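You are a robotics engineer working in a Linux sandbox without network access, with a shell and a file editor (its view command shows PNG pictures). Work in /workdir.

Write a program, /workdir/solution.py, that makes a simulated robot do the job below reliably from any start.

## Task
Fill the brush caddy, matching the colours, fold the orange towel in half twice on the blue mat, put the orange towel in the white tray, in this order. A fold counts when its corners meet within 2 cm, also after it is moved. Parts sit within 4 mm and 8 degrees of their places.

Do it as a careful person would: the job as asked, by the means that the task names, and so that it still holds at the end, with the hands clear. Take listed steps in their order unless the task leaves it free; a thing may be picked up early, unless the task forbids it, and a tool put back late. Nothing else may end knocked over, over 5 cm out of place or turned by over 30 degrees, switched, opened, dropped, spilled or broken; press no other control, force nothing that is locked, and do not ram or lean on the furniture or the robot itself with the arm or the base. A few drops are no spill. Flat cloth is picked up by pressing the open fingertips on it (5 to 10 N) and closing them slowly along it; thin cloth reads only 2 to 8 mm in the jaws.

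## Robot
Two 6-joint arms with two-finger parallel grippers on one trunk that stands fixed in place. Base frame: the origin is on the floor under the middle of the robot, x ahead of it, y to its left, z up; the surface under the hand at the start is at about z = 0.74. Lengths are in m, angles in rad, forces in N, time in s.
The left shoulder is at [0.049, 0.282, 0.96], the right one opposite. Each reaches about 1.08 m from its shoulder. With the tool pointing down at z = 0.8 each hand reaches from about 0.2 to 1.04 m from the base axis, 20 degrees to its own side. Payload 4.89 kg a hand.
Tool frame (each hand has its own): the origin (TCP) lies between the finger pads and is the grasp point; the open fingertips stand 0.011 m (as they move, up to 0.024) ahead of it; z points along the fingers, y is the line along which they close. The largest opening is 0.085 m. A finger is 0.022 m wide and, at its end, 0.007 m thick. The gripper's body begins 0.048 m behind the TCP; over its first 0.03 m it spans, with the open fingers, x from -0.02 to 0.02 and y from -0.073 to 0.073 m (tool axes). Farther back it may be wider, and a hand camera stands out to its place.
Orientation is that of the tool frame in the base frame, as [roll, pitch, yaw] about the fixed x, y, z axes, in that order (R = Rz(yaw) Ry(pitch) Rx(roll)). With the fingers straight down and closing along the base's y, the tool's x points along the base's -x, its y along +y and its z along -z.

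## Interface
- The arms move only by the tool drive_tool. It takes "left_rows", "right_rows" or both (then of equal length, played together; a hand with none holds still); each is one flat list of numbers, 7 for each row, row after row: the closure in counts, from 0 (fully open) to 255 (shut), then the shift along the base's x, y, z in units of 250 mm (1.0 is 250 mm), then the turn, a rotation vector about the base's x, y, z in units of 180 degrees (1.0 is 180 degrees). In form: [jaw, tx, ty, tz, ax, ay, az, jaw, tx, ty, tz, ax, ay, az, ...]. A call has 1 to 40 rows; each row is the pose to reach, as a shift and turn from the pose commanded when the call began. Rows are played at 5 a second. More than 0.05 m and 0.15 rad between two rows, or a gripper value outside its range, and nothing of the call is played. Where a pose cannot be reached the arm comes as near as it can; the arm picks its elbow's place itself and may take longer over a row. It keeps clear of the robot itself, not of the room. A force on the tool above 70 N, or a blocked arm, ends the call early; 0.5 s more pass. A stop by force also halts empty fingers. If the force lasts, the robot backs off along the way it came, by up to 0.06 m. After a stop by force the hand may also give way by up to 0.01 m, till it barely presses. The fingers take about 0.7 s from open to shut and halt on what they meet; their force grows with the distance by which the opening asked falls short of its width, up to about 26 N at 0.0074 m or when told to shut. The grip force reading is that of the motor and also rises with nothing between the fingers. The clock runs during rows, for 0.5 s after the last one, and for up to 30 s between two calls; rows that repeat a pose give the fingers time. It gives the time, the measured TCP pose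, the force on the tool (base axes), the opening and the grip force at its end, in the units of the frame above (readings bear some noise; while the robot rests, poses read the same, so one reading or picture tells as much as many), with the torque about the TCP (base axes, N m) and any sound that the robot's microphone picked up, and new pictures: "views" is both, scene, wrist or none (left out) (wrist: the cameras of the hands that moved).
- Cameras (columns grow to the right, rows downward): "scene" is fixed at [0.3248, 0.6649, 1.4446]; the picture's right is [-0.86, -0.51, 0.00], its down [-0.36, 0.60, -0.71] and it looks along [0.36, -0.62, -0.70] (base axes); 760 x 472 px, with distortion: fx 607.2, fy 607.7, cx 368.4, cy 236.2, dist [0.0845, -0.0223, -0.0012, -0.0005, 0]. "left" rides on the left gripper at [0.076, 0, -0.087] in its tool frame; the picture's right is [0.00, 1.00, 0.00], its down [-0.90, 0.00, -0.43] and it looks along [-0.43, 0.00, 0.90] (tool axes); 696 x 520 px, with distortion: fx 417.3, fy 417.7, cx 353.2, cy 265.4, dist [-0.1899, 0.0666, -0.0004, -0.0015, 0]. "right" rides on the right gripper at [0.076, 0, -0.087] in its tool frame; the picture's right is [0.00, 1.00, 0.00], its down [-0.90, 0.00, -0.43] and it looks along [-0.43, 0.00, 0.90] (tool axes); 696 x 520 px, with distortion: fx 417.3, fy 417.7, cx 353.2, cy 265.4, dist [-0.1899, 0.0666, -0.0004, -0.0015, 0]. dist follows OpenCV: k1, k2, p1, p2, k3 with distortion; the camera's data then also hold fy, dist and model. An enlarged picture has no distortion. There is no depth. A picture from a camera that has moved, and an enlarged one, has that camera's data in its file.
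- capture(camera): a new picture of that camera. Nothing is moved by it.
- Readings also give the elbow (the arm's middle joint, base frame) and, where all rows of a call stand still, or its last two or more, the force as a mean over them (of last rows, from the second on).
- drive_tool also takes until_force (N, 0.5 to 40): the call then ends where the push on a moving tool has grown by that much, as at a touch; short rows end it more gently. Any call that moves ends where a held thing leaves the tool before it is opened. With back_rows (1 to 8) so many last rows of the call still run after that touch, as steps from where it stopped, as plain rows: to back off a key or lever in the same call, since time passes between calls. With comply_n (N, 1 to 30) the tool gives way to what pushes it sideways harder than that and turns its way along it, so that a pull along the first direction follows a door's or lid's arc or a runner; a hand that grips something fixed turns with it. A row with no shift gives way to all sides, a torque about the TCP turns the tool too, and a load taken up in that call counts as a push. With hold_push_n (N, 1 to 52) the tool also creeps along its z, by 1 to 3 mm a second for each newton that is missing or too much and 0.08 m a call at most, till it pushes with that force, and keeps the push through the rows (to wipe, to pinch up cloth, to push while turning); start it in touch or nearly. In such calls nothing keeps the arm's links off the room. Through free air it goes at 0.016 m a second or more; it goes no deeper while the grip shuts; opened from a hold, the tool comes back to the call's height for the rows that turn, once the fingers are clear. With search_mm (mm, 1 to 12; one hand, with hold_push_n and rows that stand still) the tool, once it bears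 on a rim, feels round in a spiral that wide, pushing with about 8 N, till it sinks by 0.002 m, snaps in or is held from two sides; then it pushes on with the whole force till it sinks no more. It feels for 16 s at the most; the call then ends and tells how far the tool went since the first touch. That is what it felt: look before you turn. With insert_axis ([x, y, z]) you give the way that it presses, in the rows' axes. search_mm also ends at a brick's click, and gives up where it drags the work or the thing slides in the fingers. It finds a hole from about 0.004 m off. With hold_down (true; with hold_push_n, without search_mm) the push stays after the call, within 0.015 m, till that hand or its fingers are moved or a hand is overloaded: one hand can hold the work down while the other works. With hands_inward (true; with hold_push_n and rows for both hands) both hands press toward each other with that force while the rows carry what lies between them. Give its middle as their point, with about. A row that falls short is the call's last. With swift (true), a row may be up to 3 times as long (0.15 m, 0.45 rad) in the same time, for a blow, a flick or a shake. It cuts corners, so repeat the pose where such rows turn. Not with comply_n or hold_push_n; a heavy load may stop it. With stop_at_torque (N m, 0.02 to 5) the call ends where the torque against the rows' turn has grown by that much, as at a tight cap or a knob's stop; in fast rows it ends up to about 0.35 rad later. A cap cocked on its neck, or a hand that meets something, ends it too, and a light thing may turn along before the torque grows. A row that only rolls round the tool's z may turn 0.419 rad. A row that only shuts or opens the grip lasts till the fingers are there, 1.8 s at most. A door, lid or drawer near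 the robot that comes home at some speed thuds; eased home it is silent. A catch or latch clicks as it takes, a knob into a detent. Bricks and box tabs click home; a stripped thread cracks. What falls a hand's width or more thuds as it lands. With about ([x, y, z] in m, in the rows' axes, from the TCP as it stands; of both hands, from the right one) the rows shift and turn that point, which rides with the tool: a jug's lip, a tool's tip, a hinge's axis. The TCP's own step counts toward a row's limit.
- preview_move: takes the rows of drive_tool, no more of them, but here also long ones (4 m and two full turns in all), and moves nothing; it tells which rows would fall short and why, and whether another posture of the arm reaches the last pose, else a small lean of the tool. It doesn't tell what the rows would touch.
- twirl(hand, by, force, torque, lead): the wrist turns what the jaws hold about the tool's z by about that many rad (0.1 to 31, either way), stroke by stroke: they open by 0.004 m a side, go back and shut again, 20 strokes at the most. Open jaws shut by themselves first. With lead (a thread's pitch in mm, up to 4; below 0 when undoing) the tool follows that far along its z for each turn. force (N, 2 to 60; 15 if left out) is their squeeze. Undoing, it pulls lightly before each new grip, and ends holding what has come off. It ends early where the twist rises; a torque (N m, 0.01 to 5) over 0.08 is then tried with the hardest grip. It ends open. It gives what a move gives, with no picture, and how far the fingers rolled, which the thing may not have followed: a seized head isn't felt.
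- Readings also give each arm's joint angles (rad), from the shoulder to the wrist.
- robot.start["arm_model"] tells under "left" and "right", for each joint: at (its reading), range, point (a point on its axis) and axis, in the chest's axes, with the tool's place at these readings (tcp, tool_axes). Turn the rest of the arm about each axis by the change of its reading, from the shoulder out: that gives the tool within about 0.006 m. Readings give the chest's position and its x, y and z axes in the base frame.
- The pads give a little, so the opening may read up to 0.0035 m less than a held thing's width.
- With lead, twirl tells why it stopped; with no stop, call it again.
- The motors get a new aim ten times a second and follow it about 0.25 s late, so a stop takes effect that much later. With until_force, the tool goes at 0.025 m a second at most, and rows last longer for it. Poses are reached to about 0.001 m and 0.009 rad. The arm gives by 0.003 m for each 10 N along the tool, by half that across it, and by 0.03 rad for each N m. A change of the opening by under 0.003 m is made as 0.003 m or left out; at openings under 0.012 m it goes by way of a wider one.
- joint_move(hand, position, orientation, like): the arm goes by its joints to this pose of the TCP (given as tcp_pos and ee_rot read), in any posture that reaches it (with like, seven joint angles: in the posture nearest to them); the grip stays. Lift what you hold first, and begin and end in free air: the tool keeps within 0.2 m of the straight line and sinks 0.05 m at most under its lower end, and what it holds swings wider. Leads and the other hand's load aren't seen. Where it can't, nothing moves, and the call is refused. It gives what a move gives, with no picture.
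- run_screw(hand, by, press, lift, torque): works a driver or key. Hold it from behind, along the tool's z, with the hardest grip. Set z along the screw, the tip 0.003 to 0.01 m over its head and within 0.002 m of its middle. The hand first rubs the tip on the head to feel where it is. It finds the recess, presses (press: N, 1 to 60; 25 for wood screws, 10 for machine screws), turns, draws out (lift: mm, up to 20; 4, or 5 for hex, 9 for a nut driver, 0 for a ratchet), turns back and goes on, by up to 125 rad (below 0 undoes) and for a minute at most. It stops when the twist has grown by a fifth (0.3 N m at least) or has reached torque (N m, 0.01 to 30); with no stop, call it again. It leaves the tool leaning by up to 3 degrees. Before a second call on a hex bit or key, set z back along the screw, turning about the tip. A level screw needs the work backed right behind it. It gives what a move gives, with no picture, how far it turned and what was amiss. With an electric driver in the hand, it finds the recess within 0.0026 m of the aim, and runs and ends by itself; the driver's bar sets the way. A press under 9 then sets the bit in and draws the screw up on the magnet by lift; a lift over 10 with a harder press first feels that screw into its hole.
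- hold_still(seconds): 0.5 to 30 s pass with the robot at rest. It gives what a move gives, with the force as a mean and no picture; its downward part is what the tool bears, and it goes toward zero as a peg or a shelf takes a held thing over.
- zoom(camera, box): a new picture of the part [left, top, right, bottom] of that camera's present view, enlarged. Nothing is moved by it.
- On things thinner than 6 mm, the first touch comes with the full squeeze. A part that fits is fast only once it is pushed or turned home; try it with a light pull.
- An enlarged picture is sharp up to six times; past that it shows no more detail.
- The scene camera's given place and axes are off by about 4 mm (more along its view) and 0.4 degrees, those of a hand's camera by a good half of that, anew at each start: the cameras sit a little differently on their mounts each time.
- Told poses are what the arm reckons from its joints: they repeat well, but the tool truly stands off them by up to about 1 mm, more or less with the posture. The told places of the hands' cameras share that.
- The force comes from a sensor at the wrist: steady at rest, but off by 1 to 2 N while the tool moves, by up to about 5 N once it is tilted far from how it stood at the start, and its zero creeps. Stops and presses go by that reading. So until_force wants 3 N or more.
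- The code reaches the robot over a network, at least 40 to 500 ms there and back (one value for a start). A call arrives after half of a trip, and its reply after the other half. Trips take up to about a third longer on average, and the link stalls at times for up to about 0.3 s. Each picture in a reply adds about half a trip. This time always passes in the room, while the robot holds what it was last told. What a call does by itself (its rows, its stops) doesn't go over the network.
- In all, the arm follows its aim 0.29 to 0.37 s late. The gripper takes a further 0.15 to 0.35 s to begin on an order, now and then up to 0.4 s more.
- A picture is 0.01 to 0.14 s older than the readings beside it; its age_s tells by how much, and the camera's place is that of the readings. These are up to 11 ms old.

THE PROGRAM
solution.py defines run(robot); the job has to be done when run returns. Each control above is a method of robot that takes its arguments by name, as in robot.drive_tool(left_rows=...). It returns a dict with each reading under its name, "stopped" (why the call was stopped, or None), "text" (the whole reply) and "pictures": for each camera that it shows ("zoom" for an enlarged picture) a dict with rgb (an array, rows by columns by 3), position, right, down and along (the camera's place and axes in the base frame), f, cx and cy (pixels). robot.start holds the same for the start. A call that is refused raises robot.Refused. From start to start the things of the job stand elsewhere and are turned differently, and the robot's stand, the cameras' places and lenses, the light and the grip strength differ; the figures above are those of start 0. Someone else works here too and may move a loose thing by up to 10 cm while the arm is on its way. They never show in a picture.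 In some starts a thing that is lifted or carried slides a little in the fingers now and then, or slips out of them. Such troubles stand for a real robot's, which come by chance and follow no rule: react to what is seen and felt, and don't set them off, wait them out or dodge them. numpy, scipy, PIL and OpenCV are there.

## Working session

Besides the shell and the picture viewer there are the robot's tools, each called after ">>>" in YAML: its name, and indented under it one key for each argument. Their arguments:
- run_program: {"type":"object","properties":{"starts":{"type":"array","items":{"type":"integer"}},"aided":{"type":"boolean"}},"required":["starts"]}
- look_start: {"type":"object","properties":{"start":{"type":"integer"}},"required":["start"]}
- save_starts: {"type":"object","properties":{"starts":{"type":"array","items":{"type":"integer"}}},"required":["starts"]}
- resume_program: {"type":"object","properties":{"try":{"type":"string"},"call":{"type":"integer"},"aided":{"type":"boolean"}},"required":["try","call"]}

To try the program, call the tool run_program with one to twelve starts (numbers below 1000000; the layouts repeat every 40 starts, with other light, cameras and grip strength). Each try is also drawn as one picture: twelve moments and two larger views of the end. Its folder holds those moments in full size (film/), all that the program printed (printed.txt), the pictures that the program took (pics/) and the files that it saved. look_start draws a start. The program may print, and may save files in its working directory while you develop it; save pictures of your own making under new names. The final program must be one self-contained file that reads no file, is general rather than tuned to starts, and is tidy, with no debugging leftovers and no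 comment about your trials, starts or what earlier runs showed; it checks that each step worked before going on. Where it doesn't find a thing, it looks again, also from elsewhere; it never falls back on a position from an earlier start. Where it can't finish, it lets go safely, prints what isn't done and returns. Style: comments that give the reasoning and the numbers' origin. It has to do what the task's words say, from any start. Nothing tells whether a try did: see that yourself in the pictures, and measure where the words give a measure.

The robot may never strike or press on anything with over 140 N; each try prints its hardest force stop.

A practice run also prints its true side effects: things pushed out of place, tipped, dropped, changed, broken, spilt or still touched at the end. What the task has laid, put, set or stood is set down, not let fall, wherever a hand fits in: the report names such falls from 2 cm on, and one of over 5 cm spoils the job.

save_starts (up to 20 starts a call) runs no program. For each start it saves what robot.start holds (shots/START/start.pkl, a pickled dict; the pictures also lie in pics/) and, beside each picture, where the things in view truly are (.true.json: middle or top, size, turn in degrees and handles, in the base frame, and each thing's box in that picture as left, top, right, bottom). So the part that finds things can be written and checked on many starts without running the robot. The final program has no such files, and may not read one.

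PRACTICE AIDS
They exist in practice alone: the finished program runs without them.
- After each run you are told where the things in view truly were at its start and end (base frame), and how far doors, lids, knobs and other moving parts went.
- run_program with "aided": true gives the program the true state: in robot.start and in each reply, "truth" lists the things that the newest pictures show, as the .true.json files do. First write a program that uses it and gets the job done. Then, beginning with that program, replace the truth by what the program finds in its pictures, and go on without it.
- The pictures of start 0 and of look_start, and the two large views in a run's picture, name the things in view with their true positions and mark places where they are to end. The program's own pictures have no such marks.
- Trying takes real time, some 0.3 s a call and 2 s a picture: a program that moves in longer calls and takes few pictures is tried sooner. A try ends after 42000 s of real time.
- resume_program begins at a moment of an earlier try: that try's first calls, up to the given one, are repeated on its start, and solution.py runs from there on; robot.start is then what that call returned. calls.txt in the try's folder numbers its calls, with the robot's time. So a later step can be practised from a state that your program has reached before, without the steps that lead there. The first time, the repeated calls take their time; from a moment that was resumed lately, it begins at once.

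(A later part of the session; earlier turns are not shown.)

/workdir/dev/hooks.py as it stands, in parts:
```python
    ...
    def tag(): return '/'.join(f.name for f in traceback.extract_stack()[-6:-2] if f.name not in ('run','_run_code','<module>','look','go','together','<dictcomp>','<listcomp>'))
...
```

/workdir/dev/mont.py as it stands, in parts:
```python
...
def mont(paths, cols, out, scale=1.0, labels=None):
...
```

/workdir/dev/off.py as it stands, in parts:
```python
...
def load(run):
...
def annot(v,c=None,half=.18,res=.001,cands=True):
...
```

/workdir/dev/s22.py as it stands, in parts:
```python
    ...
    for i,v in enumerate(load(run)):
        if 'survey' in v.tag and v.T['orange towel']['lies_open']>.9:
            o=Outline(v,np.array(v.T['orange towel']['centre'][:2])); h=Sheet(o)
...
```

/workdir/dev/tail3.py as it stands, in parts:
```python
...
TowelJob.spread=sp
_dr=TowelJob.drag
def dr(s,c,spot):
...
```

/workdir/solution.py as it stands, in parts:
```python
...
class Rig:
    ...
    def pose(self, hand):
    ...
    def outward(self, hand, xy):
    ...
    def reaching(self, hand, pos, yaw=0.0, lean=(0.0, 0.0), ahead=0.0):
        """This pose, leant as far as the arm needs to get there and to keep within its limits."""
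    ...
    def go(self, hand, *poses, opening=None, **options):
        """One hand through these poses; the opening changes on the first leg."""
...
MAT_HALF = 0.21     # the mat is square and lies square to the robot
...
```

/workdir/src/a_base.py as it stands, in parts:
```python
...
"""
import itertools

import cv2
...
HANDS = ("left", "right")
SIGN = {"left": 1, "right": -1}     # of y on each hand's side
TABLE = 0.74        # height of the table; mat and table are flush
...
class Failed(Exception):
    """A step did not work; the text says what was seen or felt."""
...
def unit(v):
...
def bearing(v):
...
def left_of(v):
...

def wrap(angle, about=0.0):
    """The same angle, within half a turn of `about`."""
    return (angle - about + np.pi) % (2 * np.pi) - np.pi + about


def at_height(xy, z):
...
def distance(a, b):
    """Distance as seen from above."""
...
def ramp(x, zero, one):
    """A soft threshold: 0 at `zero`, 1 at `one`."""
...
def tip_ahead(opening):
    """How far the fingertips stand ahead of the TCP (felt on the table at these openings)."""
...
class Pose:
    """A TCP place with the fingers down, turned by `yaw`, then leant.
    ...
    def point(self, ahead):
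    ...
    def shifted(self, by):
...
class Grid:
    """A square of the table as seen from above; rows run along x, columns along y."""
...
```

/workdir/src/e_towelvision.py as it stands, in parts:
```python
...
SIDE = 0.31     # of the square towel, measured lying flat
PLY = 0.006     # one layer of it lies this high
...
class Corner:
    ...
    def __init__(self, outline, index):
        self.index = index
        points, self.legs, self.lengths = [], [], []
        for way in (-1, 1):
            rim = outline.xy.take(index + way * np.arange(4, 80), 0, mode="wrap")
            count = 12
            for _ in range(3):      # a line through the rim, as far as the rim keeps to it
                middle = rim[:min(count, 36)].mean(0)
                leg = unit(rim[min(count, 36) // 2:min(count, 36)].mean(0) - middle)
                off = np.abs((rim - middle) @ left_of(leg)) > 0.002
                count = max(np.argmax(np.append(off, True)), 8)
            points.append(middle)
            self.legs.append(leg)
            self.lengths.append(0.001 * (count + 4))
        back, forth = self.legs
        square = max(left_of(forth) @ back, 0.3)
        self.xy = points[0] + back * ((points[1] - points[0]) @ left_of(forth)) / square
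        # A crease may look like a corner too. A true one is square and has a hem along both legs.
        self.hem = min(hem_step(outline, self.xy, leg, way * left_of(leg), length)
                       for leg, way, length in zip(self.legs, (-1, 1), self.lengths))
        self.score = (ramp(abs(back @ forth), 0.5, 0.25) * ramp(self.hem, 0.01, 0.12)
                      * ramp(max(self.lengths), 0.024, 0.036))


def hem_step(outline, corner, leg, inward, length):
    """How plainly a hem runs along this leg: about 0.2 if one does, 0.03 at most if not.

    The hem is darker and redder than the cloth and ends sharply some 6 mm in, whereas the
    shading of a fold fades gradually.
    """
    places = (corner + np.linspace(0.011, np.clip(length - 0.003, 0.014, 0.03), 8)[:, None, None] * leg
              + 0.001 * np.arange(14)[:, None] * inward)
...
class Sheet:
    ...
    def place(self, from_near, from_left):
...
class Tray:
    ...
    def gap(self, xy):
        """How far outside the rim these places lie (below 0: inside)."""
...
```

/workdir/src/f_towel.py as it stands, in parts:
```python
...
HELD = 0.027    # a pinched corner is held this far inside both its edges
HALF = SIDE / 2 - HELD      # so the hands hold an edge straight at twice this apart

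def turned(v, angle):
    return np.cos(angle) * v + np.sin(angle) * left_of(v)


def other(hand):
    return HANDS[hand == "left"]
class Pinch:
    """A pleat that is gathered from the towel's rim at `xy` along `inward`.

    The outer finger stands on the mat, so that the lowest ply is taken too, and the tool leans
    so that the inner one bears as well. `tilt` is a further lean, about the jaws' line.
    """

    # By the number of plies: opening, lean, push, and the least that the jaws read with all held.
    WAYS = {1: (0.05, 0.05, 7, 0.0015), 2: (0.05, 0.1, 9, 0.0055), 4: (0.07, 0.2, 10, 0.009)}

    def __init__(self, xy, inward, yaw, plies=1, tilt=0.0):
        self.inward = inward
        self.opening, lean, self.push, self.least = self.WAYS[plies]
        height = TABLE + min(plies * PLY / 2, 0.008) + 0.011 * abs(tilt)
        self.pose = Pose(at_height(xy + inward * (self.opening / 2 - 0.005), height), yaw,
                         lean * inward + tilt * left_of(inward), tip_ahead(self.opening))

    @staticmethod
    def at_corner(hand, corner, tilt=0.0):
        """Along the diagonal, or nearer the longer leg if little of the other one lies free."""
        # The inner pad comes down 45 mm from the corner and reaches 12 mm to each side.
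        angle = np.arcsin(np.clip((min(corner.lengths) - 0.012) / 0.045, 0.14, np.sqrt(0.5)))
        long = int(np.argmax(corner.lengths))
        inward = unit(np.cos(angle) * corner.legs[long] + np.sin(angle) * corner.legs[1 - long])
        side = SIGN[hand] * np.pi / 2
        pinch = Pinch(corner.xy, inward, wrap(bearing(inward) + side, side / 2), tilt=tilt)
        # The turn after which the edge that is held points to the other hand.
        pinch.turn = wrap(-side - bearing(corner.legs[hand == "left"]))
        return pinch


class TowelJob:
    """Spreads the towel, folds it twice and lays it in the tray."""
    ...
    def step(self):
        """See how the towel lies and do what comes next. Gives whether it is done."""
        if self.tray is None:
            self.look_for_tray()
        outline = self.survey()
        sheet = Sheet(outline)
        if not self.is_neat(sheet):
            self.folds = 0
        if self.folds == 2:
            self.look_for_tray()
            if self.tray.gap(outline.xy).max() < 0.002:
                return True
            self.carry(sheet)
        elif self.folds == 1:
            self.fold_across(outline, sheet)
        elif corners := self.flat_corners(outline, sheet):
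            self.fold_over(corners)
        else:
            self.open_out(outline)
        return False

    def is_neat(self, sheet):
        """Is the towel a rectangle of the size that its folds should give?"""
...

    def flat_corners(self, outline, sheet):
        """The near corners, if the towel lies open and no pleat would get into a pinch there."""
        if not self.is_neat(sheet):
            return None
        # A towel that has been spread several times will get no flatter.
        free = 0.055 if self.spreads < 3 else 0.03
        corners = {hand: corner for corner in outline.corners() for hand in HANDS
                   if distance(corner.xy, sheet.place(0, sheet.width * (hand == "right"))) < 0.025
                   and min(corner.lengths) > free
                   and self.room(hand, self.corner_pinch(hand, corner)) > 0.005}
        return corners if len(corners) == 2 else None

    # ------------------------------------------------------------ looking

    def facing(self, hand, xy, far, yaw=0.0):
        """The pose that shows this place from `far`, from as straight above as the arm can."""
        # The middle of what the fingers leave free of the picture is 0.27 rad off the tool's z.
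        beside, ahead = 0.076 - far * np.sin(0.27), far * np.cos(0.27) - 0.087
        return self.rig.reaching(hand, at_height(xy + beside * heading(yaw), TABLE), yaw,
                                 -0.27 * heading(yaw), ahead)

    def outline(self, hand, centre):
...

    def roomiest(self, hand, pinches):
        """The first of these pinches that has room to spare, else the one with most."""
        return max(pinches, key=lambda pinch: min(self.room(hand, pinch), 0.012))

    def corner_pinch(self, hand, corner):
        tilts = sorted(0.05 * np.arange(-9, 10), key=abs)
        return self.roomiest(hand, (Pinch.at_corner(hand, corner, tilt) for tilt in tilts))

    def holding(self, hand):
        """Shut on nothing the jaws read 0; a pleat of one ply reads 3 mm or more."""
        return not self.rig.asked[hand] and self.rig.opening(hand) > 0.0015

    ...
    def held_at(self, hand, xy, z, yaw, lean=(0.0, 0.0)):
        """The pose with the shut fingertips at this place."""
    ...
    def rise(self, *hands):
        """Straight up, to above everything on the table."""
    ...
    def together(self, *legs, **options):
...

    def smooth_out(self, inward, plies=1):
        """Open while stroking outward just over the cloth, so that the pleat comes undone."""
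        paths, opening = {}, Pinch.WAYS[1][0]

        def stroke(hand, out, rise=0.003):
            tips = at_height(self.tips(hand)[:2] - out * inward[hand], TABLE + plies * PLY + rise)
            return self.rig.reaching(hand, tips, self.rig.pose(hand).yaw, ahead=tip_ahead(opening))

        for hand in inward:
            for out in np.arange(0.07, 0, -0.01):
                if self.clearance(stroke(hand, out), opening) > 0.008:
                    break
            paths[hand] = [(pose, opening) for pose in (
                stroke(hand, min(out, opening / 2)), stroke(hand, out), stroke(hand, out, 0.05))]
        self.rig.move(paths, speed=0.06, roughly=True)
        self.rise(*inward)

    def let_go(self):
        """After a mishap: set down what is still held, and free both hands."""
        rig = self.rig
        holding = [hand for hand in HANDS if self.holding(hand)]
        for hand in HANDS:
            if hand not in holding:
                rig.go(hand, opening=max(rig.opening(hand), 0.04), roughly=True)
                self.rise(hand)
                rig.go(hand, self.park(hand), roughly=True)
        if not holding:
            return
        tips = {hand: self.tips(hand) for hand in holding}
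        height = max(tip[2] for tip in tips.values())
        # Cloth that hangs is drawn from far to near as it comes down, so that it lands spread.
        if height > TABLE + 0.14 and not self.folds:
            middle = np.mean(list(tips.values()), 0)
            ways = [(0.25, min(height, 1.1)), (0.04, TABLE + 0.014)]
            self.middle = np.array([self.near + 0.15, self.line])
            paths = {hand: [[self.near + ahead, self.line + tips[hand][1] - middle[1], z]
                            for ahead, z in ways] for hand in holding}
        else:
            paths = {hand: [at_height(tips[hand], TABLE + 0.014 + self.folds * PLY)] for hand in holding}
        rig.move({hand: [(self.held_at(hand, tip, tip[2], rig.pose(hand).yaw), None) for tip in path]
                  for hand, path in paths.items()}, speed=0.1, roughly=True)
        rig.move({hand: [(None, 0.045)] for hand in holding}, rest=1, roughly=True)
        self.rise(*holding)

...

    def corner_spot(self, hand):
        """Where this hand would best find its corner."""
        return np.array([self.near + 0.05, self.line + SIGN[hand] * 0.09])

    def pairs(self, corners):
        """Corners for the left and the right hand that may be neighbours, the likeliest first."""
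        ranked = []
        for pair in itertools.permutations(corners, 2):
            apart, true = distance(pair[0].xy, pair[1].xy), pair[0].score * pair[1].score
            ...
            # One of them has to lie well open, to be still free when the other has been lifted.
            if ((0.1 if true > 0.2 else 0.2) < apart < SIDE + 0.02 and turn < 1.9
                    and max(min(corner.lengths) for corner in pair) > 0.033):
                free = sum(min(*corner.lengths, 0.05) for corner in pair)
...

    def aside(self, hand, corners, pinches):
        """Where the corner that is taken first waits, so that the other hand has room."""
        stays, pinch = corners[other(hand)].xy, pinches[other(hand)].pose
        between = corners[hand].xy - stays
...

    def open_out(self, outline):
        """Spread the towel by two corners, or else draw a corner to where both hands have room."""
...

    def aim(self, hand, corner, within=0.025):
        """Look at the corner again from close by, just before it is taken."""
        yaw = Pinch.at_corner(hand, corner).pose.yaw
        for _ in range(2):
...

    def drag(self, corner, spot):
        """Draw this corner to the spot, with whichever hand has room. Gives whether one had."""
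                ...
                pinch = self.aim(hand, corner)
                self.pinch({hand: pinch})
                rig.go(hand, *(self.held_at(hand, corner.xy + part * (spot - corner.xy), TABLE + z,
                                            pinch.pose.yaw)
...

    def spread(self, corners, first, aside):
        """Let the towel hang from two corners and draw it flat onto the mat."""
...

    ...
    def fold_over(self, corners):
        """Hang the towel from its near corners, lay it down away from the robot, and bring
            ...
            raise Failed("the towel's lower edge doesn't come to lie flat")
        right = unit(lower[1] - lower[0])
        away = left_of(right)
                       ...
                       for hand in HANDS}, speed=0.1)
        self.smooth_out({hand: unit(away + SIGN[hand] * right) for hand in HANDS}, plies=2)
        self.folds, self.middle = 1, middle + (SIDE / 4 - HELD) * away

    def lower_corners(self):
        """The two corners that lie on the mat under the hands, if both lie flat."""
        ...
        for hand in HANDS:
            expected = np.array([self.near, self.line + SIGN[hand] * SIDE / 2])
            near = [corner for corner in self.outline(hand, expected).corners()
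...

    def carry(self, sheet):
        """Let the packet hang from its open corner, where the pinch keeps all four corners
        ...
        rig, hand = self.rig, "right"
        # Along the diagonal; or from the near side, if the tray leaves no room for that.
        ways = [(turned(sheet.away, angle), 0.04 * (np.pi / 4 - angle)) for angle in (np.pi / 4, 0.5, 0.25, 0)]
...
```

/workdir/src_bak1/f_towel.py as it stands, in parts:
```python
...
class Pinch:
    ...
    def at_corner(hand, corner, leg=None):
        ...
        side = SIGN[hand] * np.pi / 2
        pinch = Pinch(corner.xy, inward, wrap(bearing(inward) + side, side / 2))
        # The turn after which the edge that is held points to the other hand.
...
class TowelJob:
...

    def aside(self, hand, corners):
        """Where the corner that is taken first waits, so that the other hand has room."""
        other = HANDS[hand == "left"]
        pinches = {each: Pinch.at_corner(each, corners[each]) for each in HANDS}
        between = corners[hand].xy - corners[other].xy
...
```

View /workdir/view/a.png

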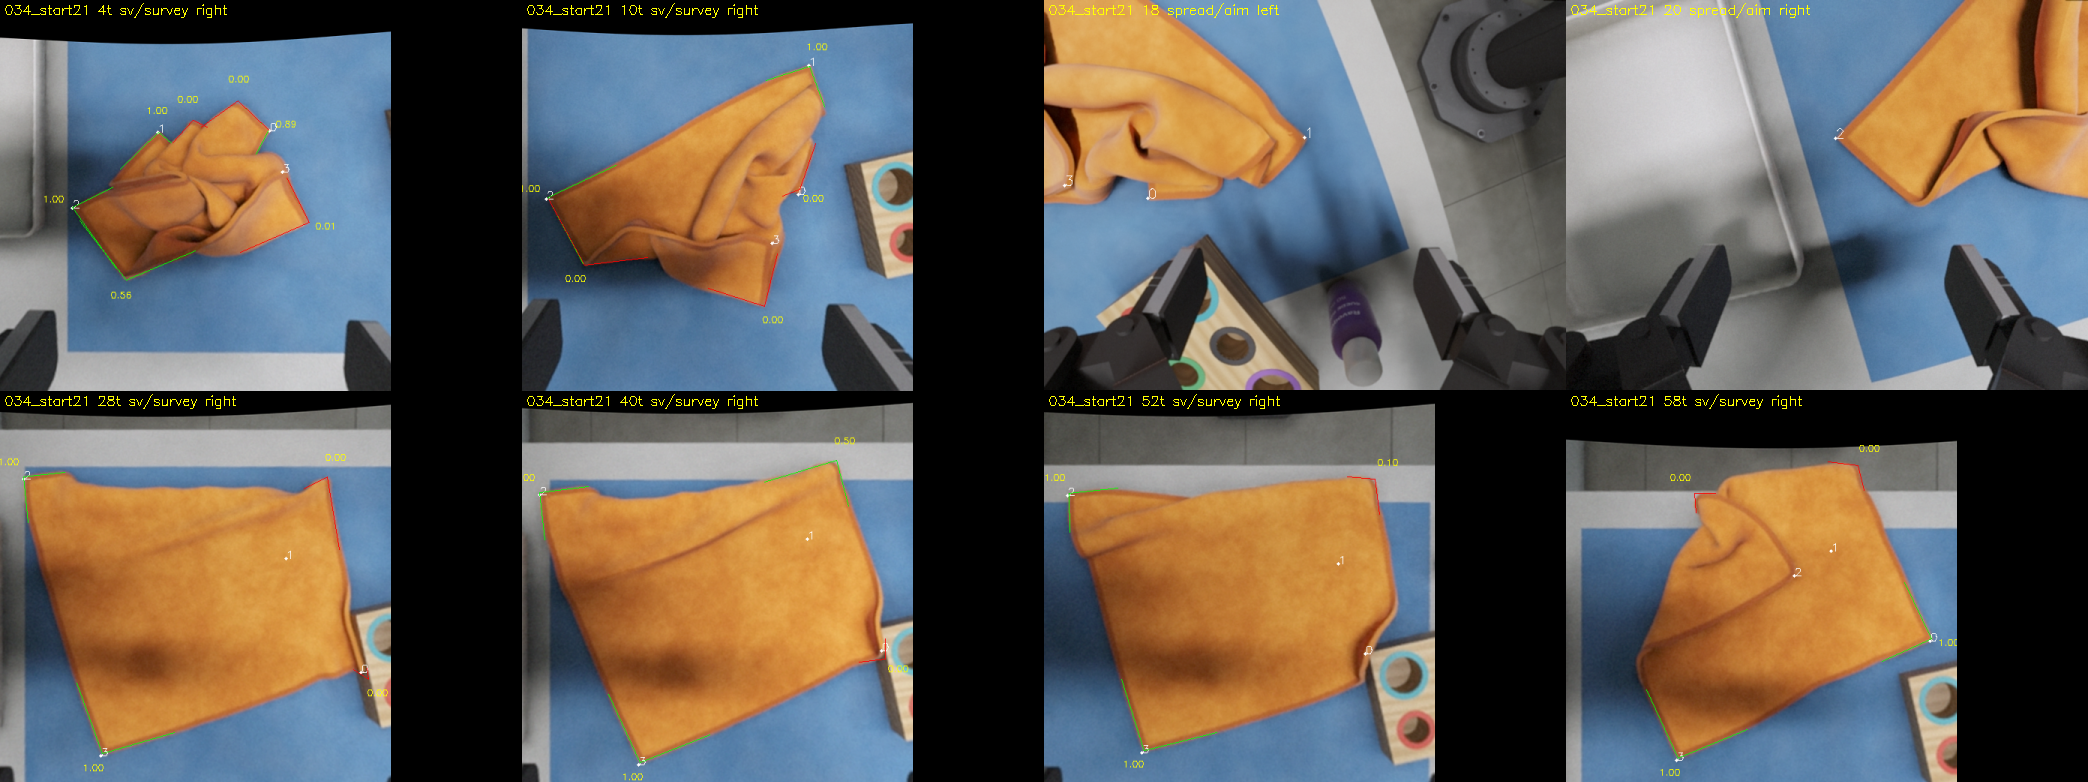

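```bash
cd /workdir && python3 - <<'EOF'
p='src/e_towelvision.py'; s=open(p).read()
s=s.replace("""                      * ramp(max(self.lengths), 0.024, 0.036))

""","""                      * ramp(max(self.lengths), 0.024, 0.036))

    def moved(self, about, shift, angle):
        \"\"\"The same corner after the towel has been turned about a place and shifted.\"\"\"
        corner = copy.copy(self)
        corner.xy = about + shift + turned(self.xy - about, angle)
        corner.legs = [turned(leg, angle) for leg in self.legs]
        return corner

""")
s=s.replace("        self.index = index\n","")
open(p,'w').write(s)
p='src/a_base.py'; s=open(p).read()
s=s.replace("import itertools\n","import copy\nimport itertools\n")
s=s.replace("""def wrap(angle""","""def turned(v, angle):
    return np.cos(angle) * v + np.sin(angle) * left_of(v)


def wrap(angle""")
open(p,'w').write(s)

p='src/f_towel.py'; s=open(p).read()
def rep(a,b,n=1):
    global s
    assert s.count(a)>=1,a
    s=s.replace(a,b)
def between(a,b,new):
    global s
    i=s.index(a); j=s.index(b,i); s=s[:i]+new+s[j:]
rep('''def turned(v, angle):
    return np.cos(angle) * v + np.sin(angle) * left_of(v)


''','')
rep(" so that the inner one bears as well. `tilt` is a further lean, about the jaws' line."," so that the inner one bears as well.")
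rep("plies=1, tilt=0.0):","plies=1):")
between("        height = TABLE + min(plies","\n    @staticmethod",'''        tips = at_height(xy + inward * (self.opening / 2 - 0.005), TABLE + min(plies * PLY / 2, 0.008))
        self.pose = Pose(tips, yaw, lean * inward, tip_ahead(self.opening))
''')
rep("at_corner(hand, corner, tilt=0.0)","at_corner(hand, corner)")
rep(", side / 2), tilt=tilt)",", side / 2))")
between("    def roomiest(","    def holding(","")
rep("self.corner_pinch(","Pinch.at_corner(")
between("    def flat_corners(","    # ------------------------------------------------------------ looking",'''    def flat_corners(self, outline, sheet):
        """The near corners, if the towel lies open with no pleat in its sides."""
        places = [sheet.place(far * sheet.depth, right * sheet.width)
                  for far, right in ((0, 0), (0, 1), (1, 1), (1, 0))]
        found = outline.corners()
        if not (found and self.is_neat(sheet)):
            return None
        corners = [min(found, key=lambda corner: distance(corner.xy, place)) for place in places]
        sides = [distance(corners[k].xy, corners[k - 1].xy) for k in range(4)]
        # A towel that has been spread several times will get no flatter.
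        if min(sides) < SIDE - (0.015 if self.spreads < 3 else 0.035):
            return None
        return dict(zip(HANDS, corners))

''')
rep("""            self.fold_over(corners)
""","""            if self.make_room(outline, corners):
                self.fold_over(corners)
""")
rep("""    def let_go(self):""","""    def slide(self, outline, shift, angle=0.0):
        \"\"\"Press on the towel's middle and move it as a whole: it grips itself and the
        fingertips better than the mat.\"\"\"
        rig, hand, opening = self.rig, "right", 0.07
        yaw = bearing(rig.outward(hand, outline.middle)) - angle / 2

        def tips(xy, z, yaw):
            return rig.reaching(hand, at_height(xy, z), yaw, ahead=tip_ahead(opening))

        rig.go(hand, tips(outline.middle, TABLE + 0.07, yaw), opening=opening, rest=1)
        rig.go(hand, tips(outline.middle, TABLE + 0.002, yaw), speed=0.02, until_force=3)
        z = rig.pose(hand).point(tip_ahead(opening))[2]
        rig.go(hand, tips(outline.middle + shift, z, yaw + angle), speed=0.05, turn=0.35, rest=1)
        self.rise(hand)
        self.middle = outline.middle + shift

    def let_go(self):""")
between("    def corner_spot(","    def pairs(","")
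rep("""apart < SIDE + 0.02 and turn < 1.9
                    and max""","""apart < SIDE + 0.02
                    and max""")
between("    def open_out(","    def aim(",'''    def make_room(self, outline, corners, always=False):
        """Gives whether the hands have room at these corners. If not, slides the towel so that
        they will, by as little as it takes."""
        def room(shift, angle):
            moved = {hand: corner.moved(outline.middle, shift, angle) for hand, corner in corners.items()}
            return min(self.room(hand, Pinch.at_corner(hand, moved[hand])) for hand in moved)

        # The edge between two corners has to face the robot, within 70 degrees.
        turn = np.mean([Pinch.at_corner(*each).turn for each in corners.items()][:1])
        angle = turn - np.clip(turn, -0.3, 0.3) if abs(turn) > 1.25 or always else 0.0
        if not angle and not always and room(np.zeros(2), 0) > 0.008:
            return True
        rim = outline.middle + turned(outline.xy[::10] - outline.middle, angle)

        def merit(shift):
            free = min(self.caddy.gap(rim + shift).min(), self.tray.gap(rim + shift).min(),
                       (rim + shift)[:, 0].min() - self.mat[0] + MAT_HALF + 0.01)
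            aim = np.array([self.near + 0.14, self.line]) - outline.middle if always else 0
            return min(room(shift, angle), 0.025) + 0.5 * min(free, 0.015) - 0.02 * np.linalg.norm(shift - aim)

        home = self.mat - outline.middle
        self.slide(outline, max(Grid(home, 0.15, 0.015).xy.reshape(-1, 2), key=merit), angle)
        return False

    def open_out(self, outline):
        """Spread the towel by two corners, or else draw one corner out to bare its neighbours."""
        corners = outline.corners()
        for pair in self.pairs(corners)[:1]:
            held = dict(zip(HANDS, pair))
            if self.make_room(outline, held):
                self.taken.append([corner.xy for corner in pair])
                # The more covered corner is taken first, as lifting the other one might bury it.
                first = min(HANDS, key=lambda hand: min(*held[hand].lengths, 0.04))
                aside = self.aside(first, held)
                if aside:
                    self.spread(held, first, aside)
                else:
                    self.make_room(outline, held, always=True)
            return
        raise Failed("no corner of the towel can be taken")

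''')
rep("""    def aside(self, hand, corners, pinches):
        \"\"\"Where the corner that is taken first waits, so that the other hand has room.\"\"\"
""","""    def aside(self, hand, corners):
        \"\"\"Where the corner that is taken first waits, so that the other hand has room.\"\"\"
        pinches = {each: Pinch.at_corner(each, corners[each]) for each in HANDS}
""")
between("    def drag(","    def spread(","")
between("        right = unit(lower[1] - lower[0])","        self.smooth_out({hand: unit(away + SIGN",'''
        def over(lower, ahead, z):
            # The second fold leaves the inner ply 18 mm longer than the outer one. Laid half of
            # that to the right, it ends half of that off at either end.
            right = unit(lower[1] - lower[0])
            middle = (lower[0] + lower[1]) / 2 + ahead * left_of(right) + 0.008 * right
            return {hand: self.held_at(hand, middle - SIGN[hand] * HALF * right, TABLE + z,
                                       bearing(left_of(right)) + SIGN[hand] * np.pi / 4)
                    for hand in HANDS}

        # Now that the lower edge is known, a little over half of the towel is laid down again, so
        # that the upper half comes back taut and finds the crease by itself.
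        self.together(over(lower, 0.12, 0.125), over(lower, 0.175, 0.11), over(lower, 0.12, 0.11),
                      over(lower, 0.07, 0.085), speed=0.1, rest=1, views="wrist")
        lower = self.lower_corners() or lower
        self.together(over(lower, 0.042, 0.045), over(lower, HELD, 0.016), speed=0.08)
        right = unit(lower[1] - lower[0])
        away = left_of(right)
''')
rep("self.folds, self.middle = 1, middle + (SIDE / 4 - HELD) * away","self.folds, self.middle = 1, (lower[0] + lower[1]) / 2 + SIDE / 4 * away")
rep("expected = np.array([self.near, self.line + SIGN[hand] * SIDE / 2])","expected = np.array([self.near + 0.03, self.line + SIGN[hand] * SIDE / 2])")
between("        # Along the diagonal; or from the near side","        self.pinch({hand: pinch})\n        held",'''        inward = unit(sheet.away - sheet.right)
        pinch = Pinch(sheet.place(0.003, sheet.width - 0.003), inward, bearing(inward) - np.pi / 2, 4)
        if self.room(hand, pinch) < 0.008:
            self.slide(outline, np.array([self.near + 0.11, self.line - 0.04]) - outline.middle)
            return
''')
rep("def carry(self, sheet):","def carry(self, outline, sheet):"); rep("self.carry(sheet)","self.carry(outline, sheet)")
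open(p,'w').write(s)

p='dev/tail3.py'; s=open(p).read()
between("_dr=TowelJob.drag","LIMIT=7",'''_sl=TowelJob.slide
def sl(s,o,shift,angle=0.):
    print('slide',shift.round(2),'%.1f'%angle,end=' '); return _sl(s,o,shift,angle)
TowelJob.slide=sl
''')
open(p,'w').write(s)
EOF
cat src/*.py dev/hooks.py dev/tail3.py > solution.py && python3 -c "import solution"
```

```text
(no output)
```

>>> run_program:
  starts: [11,21,18,3,31,7]
  aided: true

```text
start 11: the program ran to its end; ended at 183 s after 76 calls; force stops 0; side effects: none; picture: runs/036_start11/film.png
truly, at the start (base frame, m): brush caddy middle [0.644, -0.057, 0.758], turned -92.0 degrees; red dauber brush middle [0.762, -0.047, 0.784], turned -76.0 degrees; green dauber brush middle [0.549, -0.017, 0.784], turned 162.0 degrees; yellow dauber brush middle [0.483, -0.036, 0.784], turned 123.0 degrees; black dauber brush middle [0.425, 0.015, 0.784], turned -81.0 degrees; teal bottle middle [0.48, -0.108, 0.79], turned 13.0 degrees; purple bottle middle [0.411, -0.113, 0.79], turned 130.0 degrees; orange towel middle [0.657, -0.364, 0.761], its own corners [[0.581, -0.29, 0.743], [0.593, -0.407, 0.743], [0.685, -0.491, 0.744], [0.615, -0.305, 0.784]], 27% lying open; blue mat top [0.595, -0.38, 0.74], turned 90.0 degrees; tray top [0.555, -0.73, 0.744], turned -90.0 degrees; white tray middle [0.555, -0.73, 0.755], turned -90.0 degrees
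truly, at the end (base frame, m): brush caddy middle [0.644, -0.057, 0.758], turned -92.0 degrees; red dauber brush middle [0.762, -0.047, 0.784], turned -76.0 degrees; green dauber brush middle [0.549, -0.017, 0.784], turned 162.0 degrees; yellow dauber brush middle [0.483, -0.036, 0.784], turned 123.0 degrees; black dauber brush middle [0.425, 0.015, 0.784], turned -81.0 degrees; teal bottle middle [0.48, -0.108, 0.79], turned 13.0 degrees; purple bottle middle [0.411, -0.113, 0.79], turned 130.0 degrees; orange towel middle [0.543, -0.716, 0.755], its own corners [[0.478, -0.648, 0.77], [0.467, -0.641, 0.754], [0.473, -0.638, 0.749], [0.485, -0.632, 0.751]], 27% lying open; blue mat top [0.595, -0.38, 0.74], turned 90.0 degrees; tray top [0.555, -0.73, 0.744], turned -90.0 degrees; white tray middle [0.555, -0.73, 0.755], turned -90.0 degrees
t11 open 0.27 | 153x223 0.76
slide [-0.06  0.08] 0.0 t28 open 0.3 | 161x233 0.75
spread ['1', '2'] left t86 open 0.99 | 319x317 0.97
t124 f1 [ -5. -17.] [ 2. -3.] | 157x321 0.97
t148 f2 [[3, 2], [0, -6], [0, 1], [-2, 4]] max 10 | 151x164 0.95
t182 f2 [[2, -8], [-9, -1], [-3, 2], [9, 8]] max 20 | 164x165 0.90
DONE

start 21: the program ran to its end; ended at 233 s after 111 calls; force stops 0; side effects: none; picture: runs/036_start21/film.png
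truly, at the start (base frame, m): brush caddy middle [0.779, 0.148, 0.758], turned 103.0 degrees; red dauber brush middle [0.706, 0.307, 0.784], turned -38.0 degrees; green dauber brush middle [0.575, 0.182, 0.784], turned 166.0 degrees; yellow dauber brush middle [0.718, 0.404, 0.784], turned -123.0 degrees; black dauber brush middle [0.581, 0.421, 0.784], turned 110.0 degrees; teal bottle middle [0.837, 0.325, 0.79], turned -163.0 degrees; purple bottle middle [0.652, 0.151, 0.79], turned 22.0 degrees; orange towel middle [0.832, -0.15, 0.76], its own corners [[0.763, -0.07, 0.743], [0.765, -0.19, 0.743], [0.846, -0.282, 0.743], [0.805, -0.067, 0.774]], 28% lying open; blue mat top [0.795, -0.08, 0.74], turned 90.0 degrees; tray top [0.755, -0.43, 0.744], turned -90.0 degrees; white tray middle [0.755, -0.43, 0.755], turned -90.0 degrees
truly, at the end (base frame, m): brush caddy middle [0.779, 0.148, 0.758], turned 103.0 degrees; red dauber brush middle [0.706, 0.307, 0.784], turned -38.0 degrees; green dauber brush middle [0.575, 0.182, 0.784], turned 166.0 degrees; yellow dauber brush middle [0.718, 0.404, 0.784], turned -123.0 degrees; black dauber brush middle [0.581, 0.421, 0.784], turned 110.0 degrees; teal bottle middle [0.837, 0.325, 0.79], turned -163.0 degrees; purple bottle middle [0.652, 0.151, 0.79], turned 22.0 degrees; orange towel middle [0.75, -0.42, 0.755], its own corners [[0.679, -0.354, 0.769], [0.667, -0.352, 0.754], [0.671, -0.349, 0.747], [0.683, -0.349, 0.747]], 26% lying open; blue mat top [0.795, -0.08, 0.74], turned 90.0 degrees; tray top [0.755, -0.43, 0.744], turned -90.0 degrees; white tray middle [0.755, -0.43, 0.755], turned -90.0 degrees
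t9 open 0.28 | 152x224 0.78
slide [-0.03  0.03] 0.0 t23 open 0.3 | 166x229 0.75
slide [-0.   -0.01] -1.7 t42 open 0.35 | 199x227 0.75
spread ['1', '2'] left t91 open 0.97 | 314x319 0.95
spread ['1', '2'] left t142 open 1.0 | 318x316 0.98
t180 f1 [ -5. -11.] [ 0. -2.] | 158x319 0.97
t202 f2 [[3, 5], [0, -7], [-2, 0], [-2, 2]] max 12 | 152x162 0.94
t233 f2 [[4, -3], [-8, -1], [-4, 2], [8, 2]] max 16 | 165x158 0.92
limit

start 18: the program ran to its end; ended at 195 s after 75 calls; force stops 0; side effects: none; picture: runs/036_start18/film.png
truly, at the start (base frame, m): brush caddy middle [0.551, 0.066, 0.758], turned -11.0 degrees; red dauber brush middle [0.253, 0.104, 0.784], turned -151.0 degrees; green dauber brush middle [0.349, -0.036, 0.784], turned 87.0 degrees; yellow dauber brush middle [0.509, -0.052, 0.784], turned 176.0 degrees; black dauber brush middle [0.273, 0.017, 0.784], turned 76.0 degrees; teal bottle middle [0.288, -0.065, 0.79], turned 22.0 degrees; purple bottle middle [0.392, 0.109, 0.79], turned 157.0 degrees; orange towel middle [0.511, -0.35, 0.761], its own corners [[0.439, -0.264, 0.743], [0.442, -0.385, 0.743], [0.545, -0.486, 0.743], [0.47, -0.297, 0.789]], 27% lying open; blue mat top [0.445, -0.33, 0.74], turned 90.0 degrees; tray top [0.405, -0.68, 0.744], turned -90.0 degrees; white tray middle [0.405, -0.68, 0.755], turned -90.0 degrees
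truly, at the end (base frame, m): brush caddy middle [0.551, 0.066, 0.758], turned -11.0 degrees; red dauber brush middle [0.253, 0.104, 0.784], turned -151.0 degrees; green dauber brush middle [0.349, -0.036, 0.784], turned 87.0 degrees; yellow dauber brush middle [0.509, -0.052, 0.784], turned 176.0 degrees; black dauber brush middle [0.273, 0.017, 0.784], turned 76.0 degrees; teal bottle middle [0.288, -0.065, 0.79], turned 22.0 degrees; purple bottle middle [0.392, 0.109, 0.79], turned 157.0 degrees; orange towel middle [0.403, -0.665, 0.756], its own corners [[0.336, -0.6, 0.77], [0.321, -0.595, 0.752], [0.334, -0.588, 0.75], [0.34, -0.585, 0.747]], 27% lying open; tray top [0.405, -0.68, 0.744], turned -90.0 degrees; white tray middle [0.405, -0.68, 0.755], turned -90.0 degrees
t11 open 0.27 | 231x152 0.74
spread ['1', '2'] left t72 open 0.97 | 314x318 0.95
slide [0.02 0.01] 0.0 t89 open 0.95 | 306x317 0.97
t130 f1 [-6. -9.] [-4.  0.] | 160x325 0.94
t156 f2 [[5, 3], [2, -12], [-6, 4], [-1, 4]] max 17 | 155x163 0.94
t195 f2 [[3, -8], [-12, -3], [1, 4], [7, 7]] max 21 | 163x164 0.91
DONE

start 3: the program ran to its end; ended at 289 s after 128 calls; force stops 0; side effects: none; picture: runs/036_start3/film.png
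truly, at the start (base frame, m): brush caddy middle [0.803, 0.147, 0.758], turned 131.0 degrees; red dauber brush middle [0.752, 0.34, 0.784], turned -99.0 degrees; green dauber brush middle [0.628, 0.179, 0.784], turned -55.0 degrees; yellow dauber brush middle [0.49, 0.174, 0.784], turned -149.0 degrees; black dauber brush middle [0.633, 0.401, 0.784], turned 138.0 degrees; teal bottle middle [0.548, 0.173, 0.79], turned 146.0 degrees; purple bottle middle [0.539, 0.237, 0.79], turned -153.0 degrees; orange towel middle [0.688, -0.132, 0.759], its own corners [[0.597, -0.069, 0.743], [0.626, -0.185, 0.743], [0.751, -0.257, 0.743], [0.637, -0.077, 0.782]], 29% lying open; blue mat top [0.695, -0.08, 0.74], turned 90.0 degrees; tray top [0.655, -0.43, 0.744], turned -90.0 degrees; white tray middle [0.655, -0.43, 0.755], turned -90.0 degrees
truly, at the end (base frame, m): brush caddy middle [0.82, 0.164, 0.758], turned 132.0 degrees; red dauber brush middle [0.752, 0.34, 0.784], turned -99.0 degrees; green dauber brush middle [0.628, 0.179, 0.784], turned -55.0 degrees; yellow dauber brush middle [0.49, 0.174, 0.784], turned -149.0 degrees; black dauber brush middle [0.633, 0.401, 0.784], turned 138.0 degrees; teal bottle middle [0.548, 0.173, 0.79], turned 146.0 degrees; purple bottle middle [0.539, 0.237, 0.79], turned -153.0 degrees; orange towel middle [0.658, 0.013, 0.75], its own corners [[0.748, -0.15, 0.745], [0.749, 0.154, 0.743], [0.518, 0.062, 0.743], [0.524, -0.083, 0.743]], 59% lying open; blue mat top [0.695, -0.08, 0.74], turned 90.0 degrees; tray top [0.655, -0.43, 0.744], turned -90.0 degrees
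t10 open 0.29 | 155x236 0.75
spread ['1', '2'] left t71 open 0.97 | 316x320 0.94
spread ['1', '2'] left t129 open 1.0 | 318x317 0.98
slide [0.1  0.19] -1.2 t154 open 0.54 | 288x254 0.65
slide [-0.03 -0.04] 0.0 t175 open 0.62 | 303x264 0.70
spread ['2', '3'] left a corner of the towel is not where it should be; looking again
t220 open 0.73 | 286x307 0.76
spread ['2', '3'] left a corner of the towel is not where it should be; looking again
t263 open 0.73 | 323x272 0.81
slide [ 0.04 -0.02] -1.7 t288 open 0.59 | 266x285 0.74
limit

start 31: the program ran to its end; ended at 186 s after 83 calls; force stops 0; side effects: none; picture: runs/036_start31/film.png
truly, at the start (base frame, m): brush caddy middle [0.827, 0.124, 0.758], turned -104.0 degrees; red dauber brush middle [0.545, 0.16, 0.784], turned 64.0 degrees; green dauber brush middle [0.589, 0.049, 0.784], turned 177.0 degrees; yellow dauber brush middle [0.643, 0.144, 0.784], turned -129.0 degrees; black dauber brush middle [0.72, 0.152, 0.784], turned -167.0 degrees; teal bottle middle [0.67, 0.086, 0.79], turned 95.0 degrees; purple bottle middle [0.79, 0.293, 0.79], turned -129.0 degrees; orange towel middle [0.78, -0.261, 0.76], its own corners [[0.71, -0.174, 0.743], [0.705, -0.292, 0.743], [0.803, -0.405, 0.743], [0.752, -0.188, 0.783]], 29% lying open; blue mat top [0.745, -0.18, 0.74], turned 90.0 degrees; tray top [0.705, -0.53, 0.744], turned -90.0 degrees; white tray middle [0.705, -0.53, 0.755], turned -90.0 degrees
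truly, at the end (base frame, m): brush caddy middle [0.827, 0.124, 0.758], turned -104.0 degrees; red dauber brush middle [0.545, 0.16, 0.784], turned 64.0 degrees; green dauber brush middle [0.589, 0.049, 0.784], turned 177.0 degrees; yellow dauber brush middle [0.643, 0.144, 0.784], turned -129.0 degrees; black dauber brush middle [0.72, 0.152, 0.784], turned -167.0 degrees; teal bottle middle [0.67, 0.086, 0.79], turned 95.0 degrees; purple bottle middle [0.79, 0.293, 0.79], turned -129.0 degrees; orange towel middle [0.699, -0.517, 0.756], its own corners [[0.629, -0.455, 0.771], [0.616, -0.448, 0.752], [0.628, -0.439, 0.749], [0.637, -0.435, 0.747]], 27% lying open; blue mat top [0.745, -0.18, 0.74], turned 90.0 degrees; tray top [0.705, -0.53, 0.744], turned -90.0 degrees; white tray middle [0.705, -0.53, 0.755], turned -90.0 degrees
t10 open 0.29 | 154x245 0.74
slide [-0.06  0.05] 0.0 t26 open 0.34 | 180x258 0.69
slide [0.01 0.  ] -1.8 t46 open 0.35 | 184x258 0.70
spread ['1', '2'] left t97 open 1.0 | 317x315 0.97
t132 f1 [ -8. -12.] [1. 0.] | 160x321 0.95
t154 f2 [[6, 1], [1, -14], [-4, 7], [-5, 7]] max 21 | 153x164 0.94
t186 f2 [[1, -11], [-12, -4], [0, 5], [9, 9]] max 25 | 164x163 0.91
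DONE

start 7: the program ran to its end; ended at 149 s after 69 calls; force stops 0; side effects: none; picture: runs/036_start7/film.png
truly, at the start (base frame, m): brush caddy middle [0.658, 0.346, 0.758], turned 98.0 degrees; red dauber brush middle [0.688, 0.148, 0.784], turned -83.0 degrees; green dauber brush middle [0.503, 0.162, 0.784], turned 52.0 degrees; yellow dauber brush middle [0.51, 0.389, 0.784], turned 50.0 degrees; black dauber brush middle [0.595, 0.15, 0.784], turned -165.0 degrees; teal bottle middle [0.843, 0.237, 0.79], turned 169.0 degrees; purple bottle middle [0.496, 0.312, 0.79], turned 159.0 degrees; orange towel middle [0.76, -0.109, 0.759], its own corners [[0.7, -0.013, 0.743], [0.682, -0.13, 0.743], [0.77, -0.257, 0.743], [0.749, -0.024, 0.775]], 30% lying open; blue mat top [0.695, -0.08, 0.74], turned 90.0 degrees; tray top [0.655, -0.43, 0.744], turned -90.0 degrees; white tray middle [0.655, -0.43, 0.755], turned -90.0 degrees
truly, at the end (base frame, m): brush caddy middle [0.658, 0.346, 0.758], turned 98.0 degrees; red dauber brush middle [0.688, 0.148, 0.784], turned -83.0 degrees; green dauber brush middle [0.504, 0.162, 0.784], turned 52.0 degrees; yellow dauber brush middle [0.51, 0.389, 0.784], turned 50.0 degrees; black dauber brush middle [0.595, 0.15, 0.784], turned -165.0 degrees; teal bottle middle [0.843, 0.237, 0.79], turned 169.0 degrees; purple bottle middle [0.496, 0.312, 0.79], turned 159.0 degrees; orange towel middle [0.645, -0.418, 0.756], its own corners [[0.582, -0.349, 0.771], [0.566, -0.343, 0.753], [0.575, -0.34, 0.75], [0.587, -0.335, 0.75]], 27% lying open; blue mat top [0.695, -0.08, 0.74], turned 90.0 degrees; tray top [0.655, -0.43, 0.744], turned -90.0 degrees; white tray middle [0.655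, -0.43, 0.755], turned -90.0 degrees
t8 open 0.3 | 155x248 0.75
spread ['1', '2'] left t60 open 1.0 | 315x317 0.97
t94 f1 [ -1. -17.] [ 1. -2.] | 158x323 0.96
t116 f2 [[1, 4], [0, -9], [-1, 1], [-2, 3]] max 13 | 153x164 0.94
t149 f2 [[5, -7], [-11, -1], [-2, 2], [10, 7]] max 22 | 166x163 0.90
DONE
```

```bash
cd /workdir && python3 dev/s23.py carry 036_start7 | cut -c1-140; cat > dev/s26.py <<'EOF'
exec(open('/workdir/dev/off.py').read())
# last survey view of each survey -> montage
ims=[];lab=[]
for a in sys.argv[3:]:
    run,idx=a.split(':'); V=load(run)
    S=[i for i,v in enumerate(V) if v.tag.endswith('survey/outline') and (i+1==len(V) or 'survey' not in V[i+1].tag)]
    for k in map(int,idx.split(',')):
        v=V[S[k]]; ims.append(annot(v,half=.208,res=.0008)); lab.append(f'{run} s{k} i{S[k]} t{v.r["time_s"]:.0f}')
mont(ims,int(sys.argv[1]),'view/a.png',float(sys.argv[2]),lab)
EOF
python3 dev/s26.py 4 0.75 036_start21:1,2 036_start31:1,2 036_start3:1,2,3,4,5,6,7 036_start18:2
```

```text
== 036_start7
54 120 /carry/pinch [ 553 -224  773] w70.3 | [-20 -11  26] [-21 -24  10] [-22 -14   8] [-23 -12   3] max 13
55 122 /carry/pinch [ 553 -224  750] w70.3 | [-20 -10  26] [-21 -23  11] [-22 -13   8] [-23 -11   3] max 13
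56 123 /carry/pinch [ 553 -223  747] w72.0 | [-19  -9  28] [-21 -23  11] [-22 -14   8] [-23 -12   3] max 14
57 127 /carry/pinch [ 563 -213  748] w12.3 | [-11   1  53] [-5 -5 16] [-9  2 15] [-11   3   9] max 10
58 128 /carry/pinch [ 562 -213  762] w11.5 | [-10   1  68] [-4 -5 31] [-9  2 30] [-10   3  24] max 10
59 131 step/carry [ 607 -160  971] w11.5 | [-13  -2 276] [ -4  -5 239] [ -9   2 238] [-10   3 232] max 10
60 134 step/carry [ 695 -467  971] w10.9 | [ -7  17 273] [ -4   7 238] [  3  11 236] [  5  11 230] max 13
61 139 step/carry [ 612 -390  765] w10.9 | [-6 11 68] [-4  6 33] [ 3 11 31] [ 5 11 26] max 11
62 141 step/carry [ 607 -387  777] w40.0 | [15  6 77] [-13  16  45] [-8 18 39] [-3 20 34] max 30
63 142 step/carry [ 600 -380  816] w40.0 | [-19  32  31] [-35  38  13] [-26  41  10] [-14  46  10] max 22
64 143 p/carry/rise [ 600 -380  878] w40.0 | [-19  32  31] [-35  38  13] [-26  41  10] [-14  46  10] max 22Traceback (most recent call last):
  File "/workdir/dev/s26.py", line 8, in <module>
    v=V[S[k]]; ims.append(annot(v,half=.208,res=.0008)); lab.append(f'{run} s{k} i{S[k]} t{v.r["time_s"]:.0f}')
        ~^^^
IndexError: list index out of range
```

View /workdir/view/a.png

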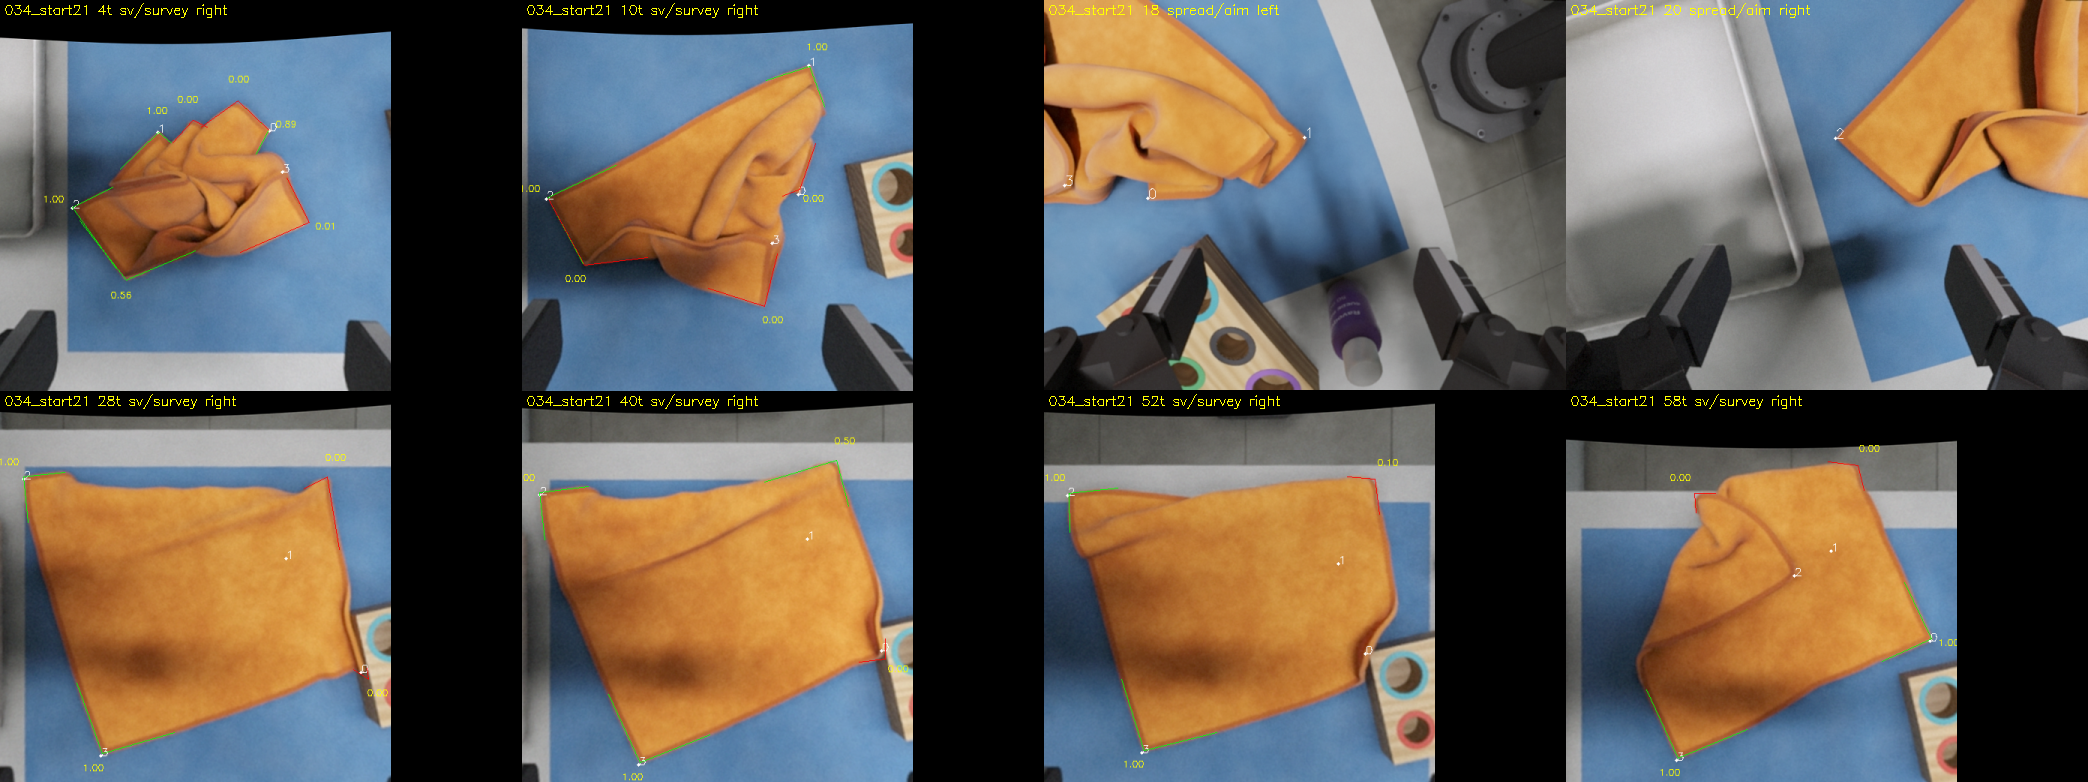

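```bash
cd /workdir && python3 - <<'EOF'
s=open('dev/s26.py').read()
s=s.replace("v.tag.endswith('survey/outline') and","'survey' in v.tag and").replace("'survey' not in V[i+1].tag)","'survey' not in V[i+1].tag or V[i+1].r['time_s']-v.r['time_s']>6)")
open('dev/s26.py','w').write(s)
EOF
python3 dev/s26.py 4 0.7 036_start21:1,2 036_start31:1,2 036_start3:1,2,3,4,5,6,7 036_start18:2 && echo ok
```

```text
ok
```

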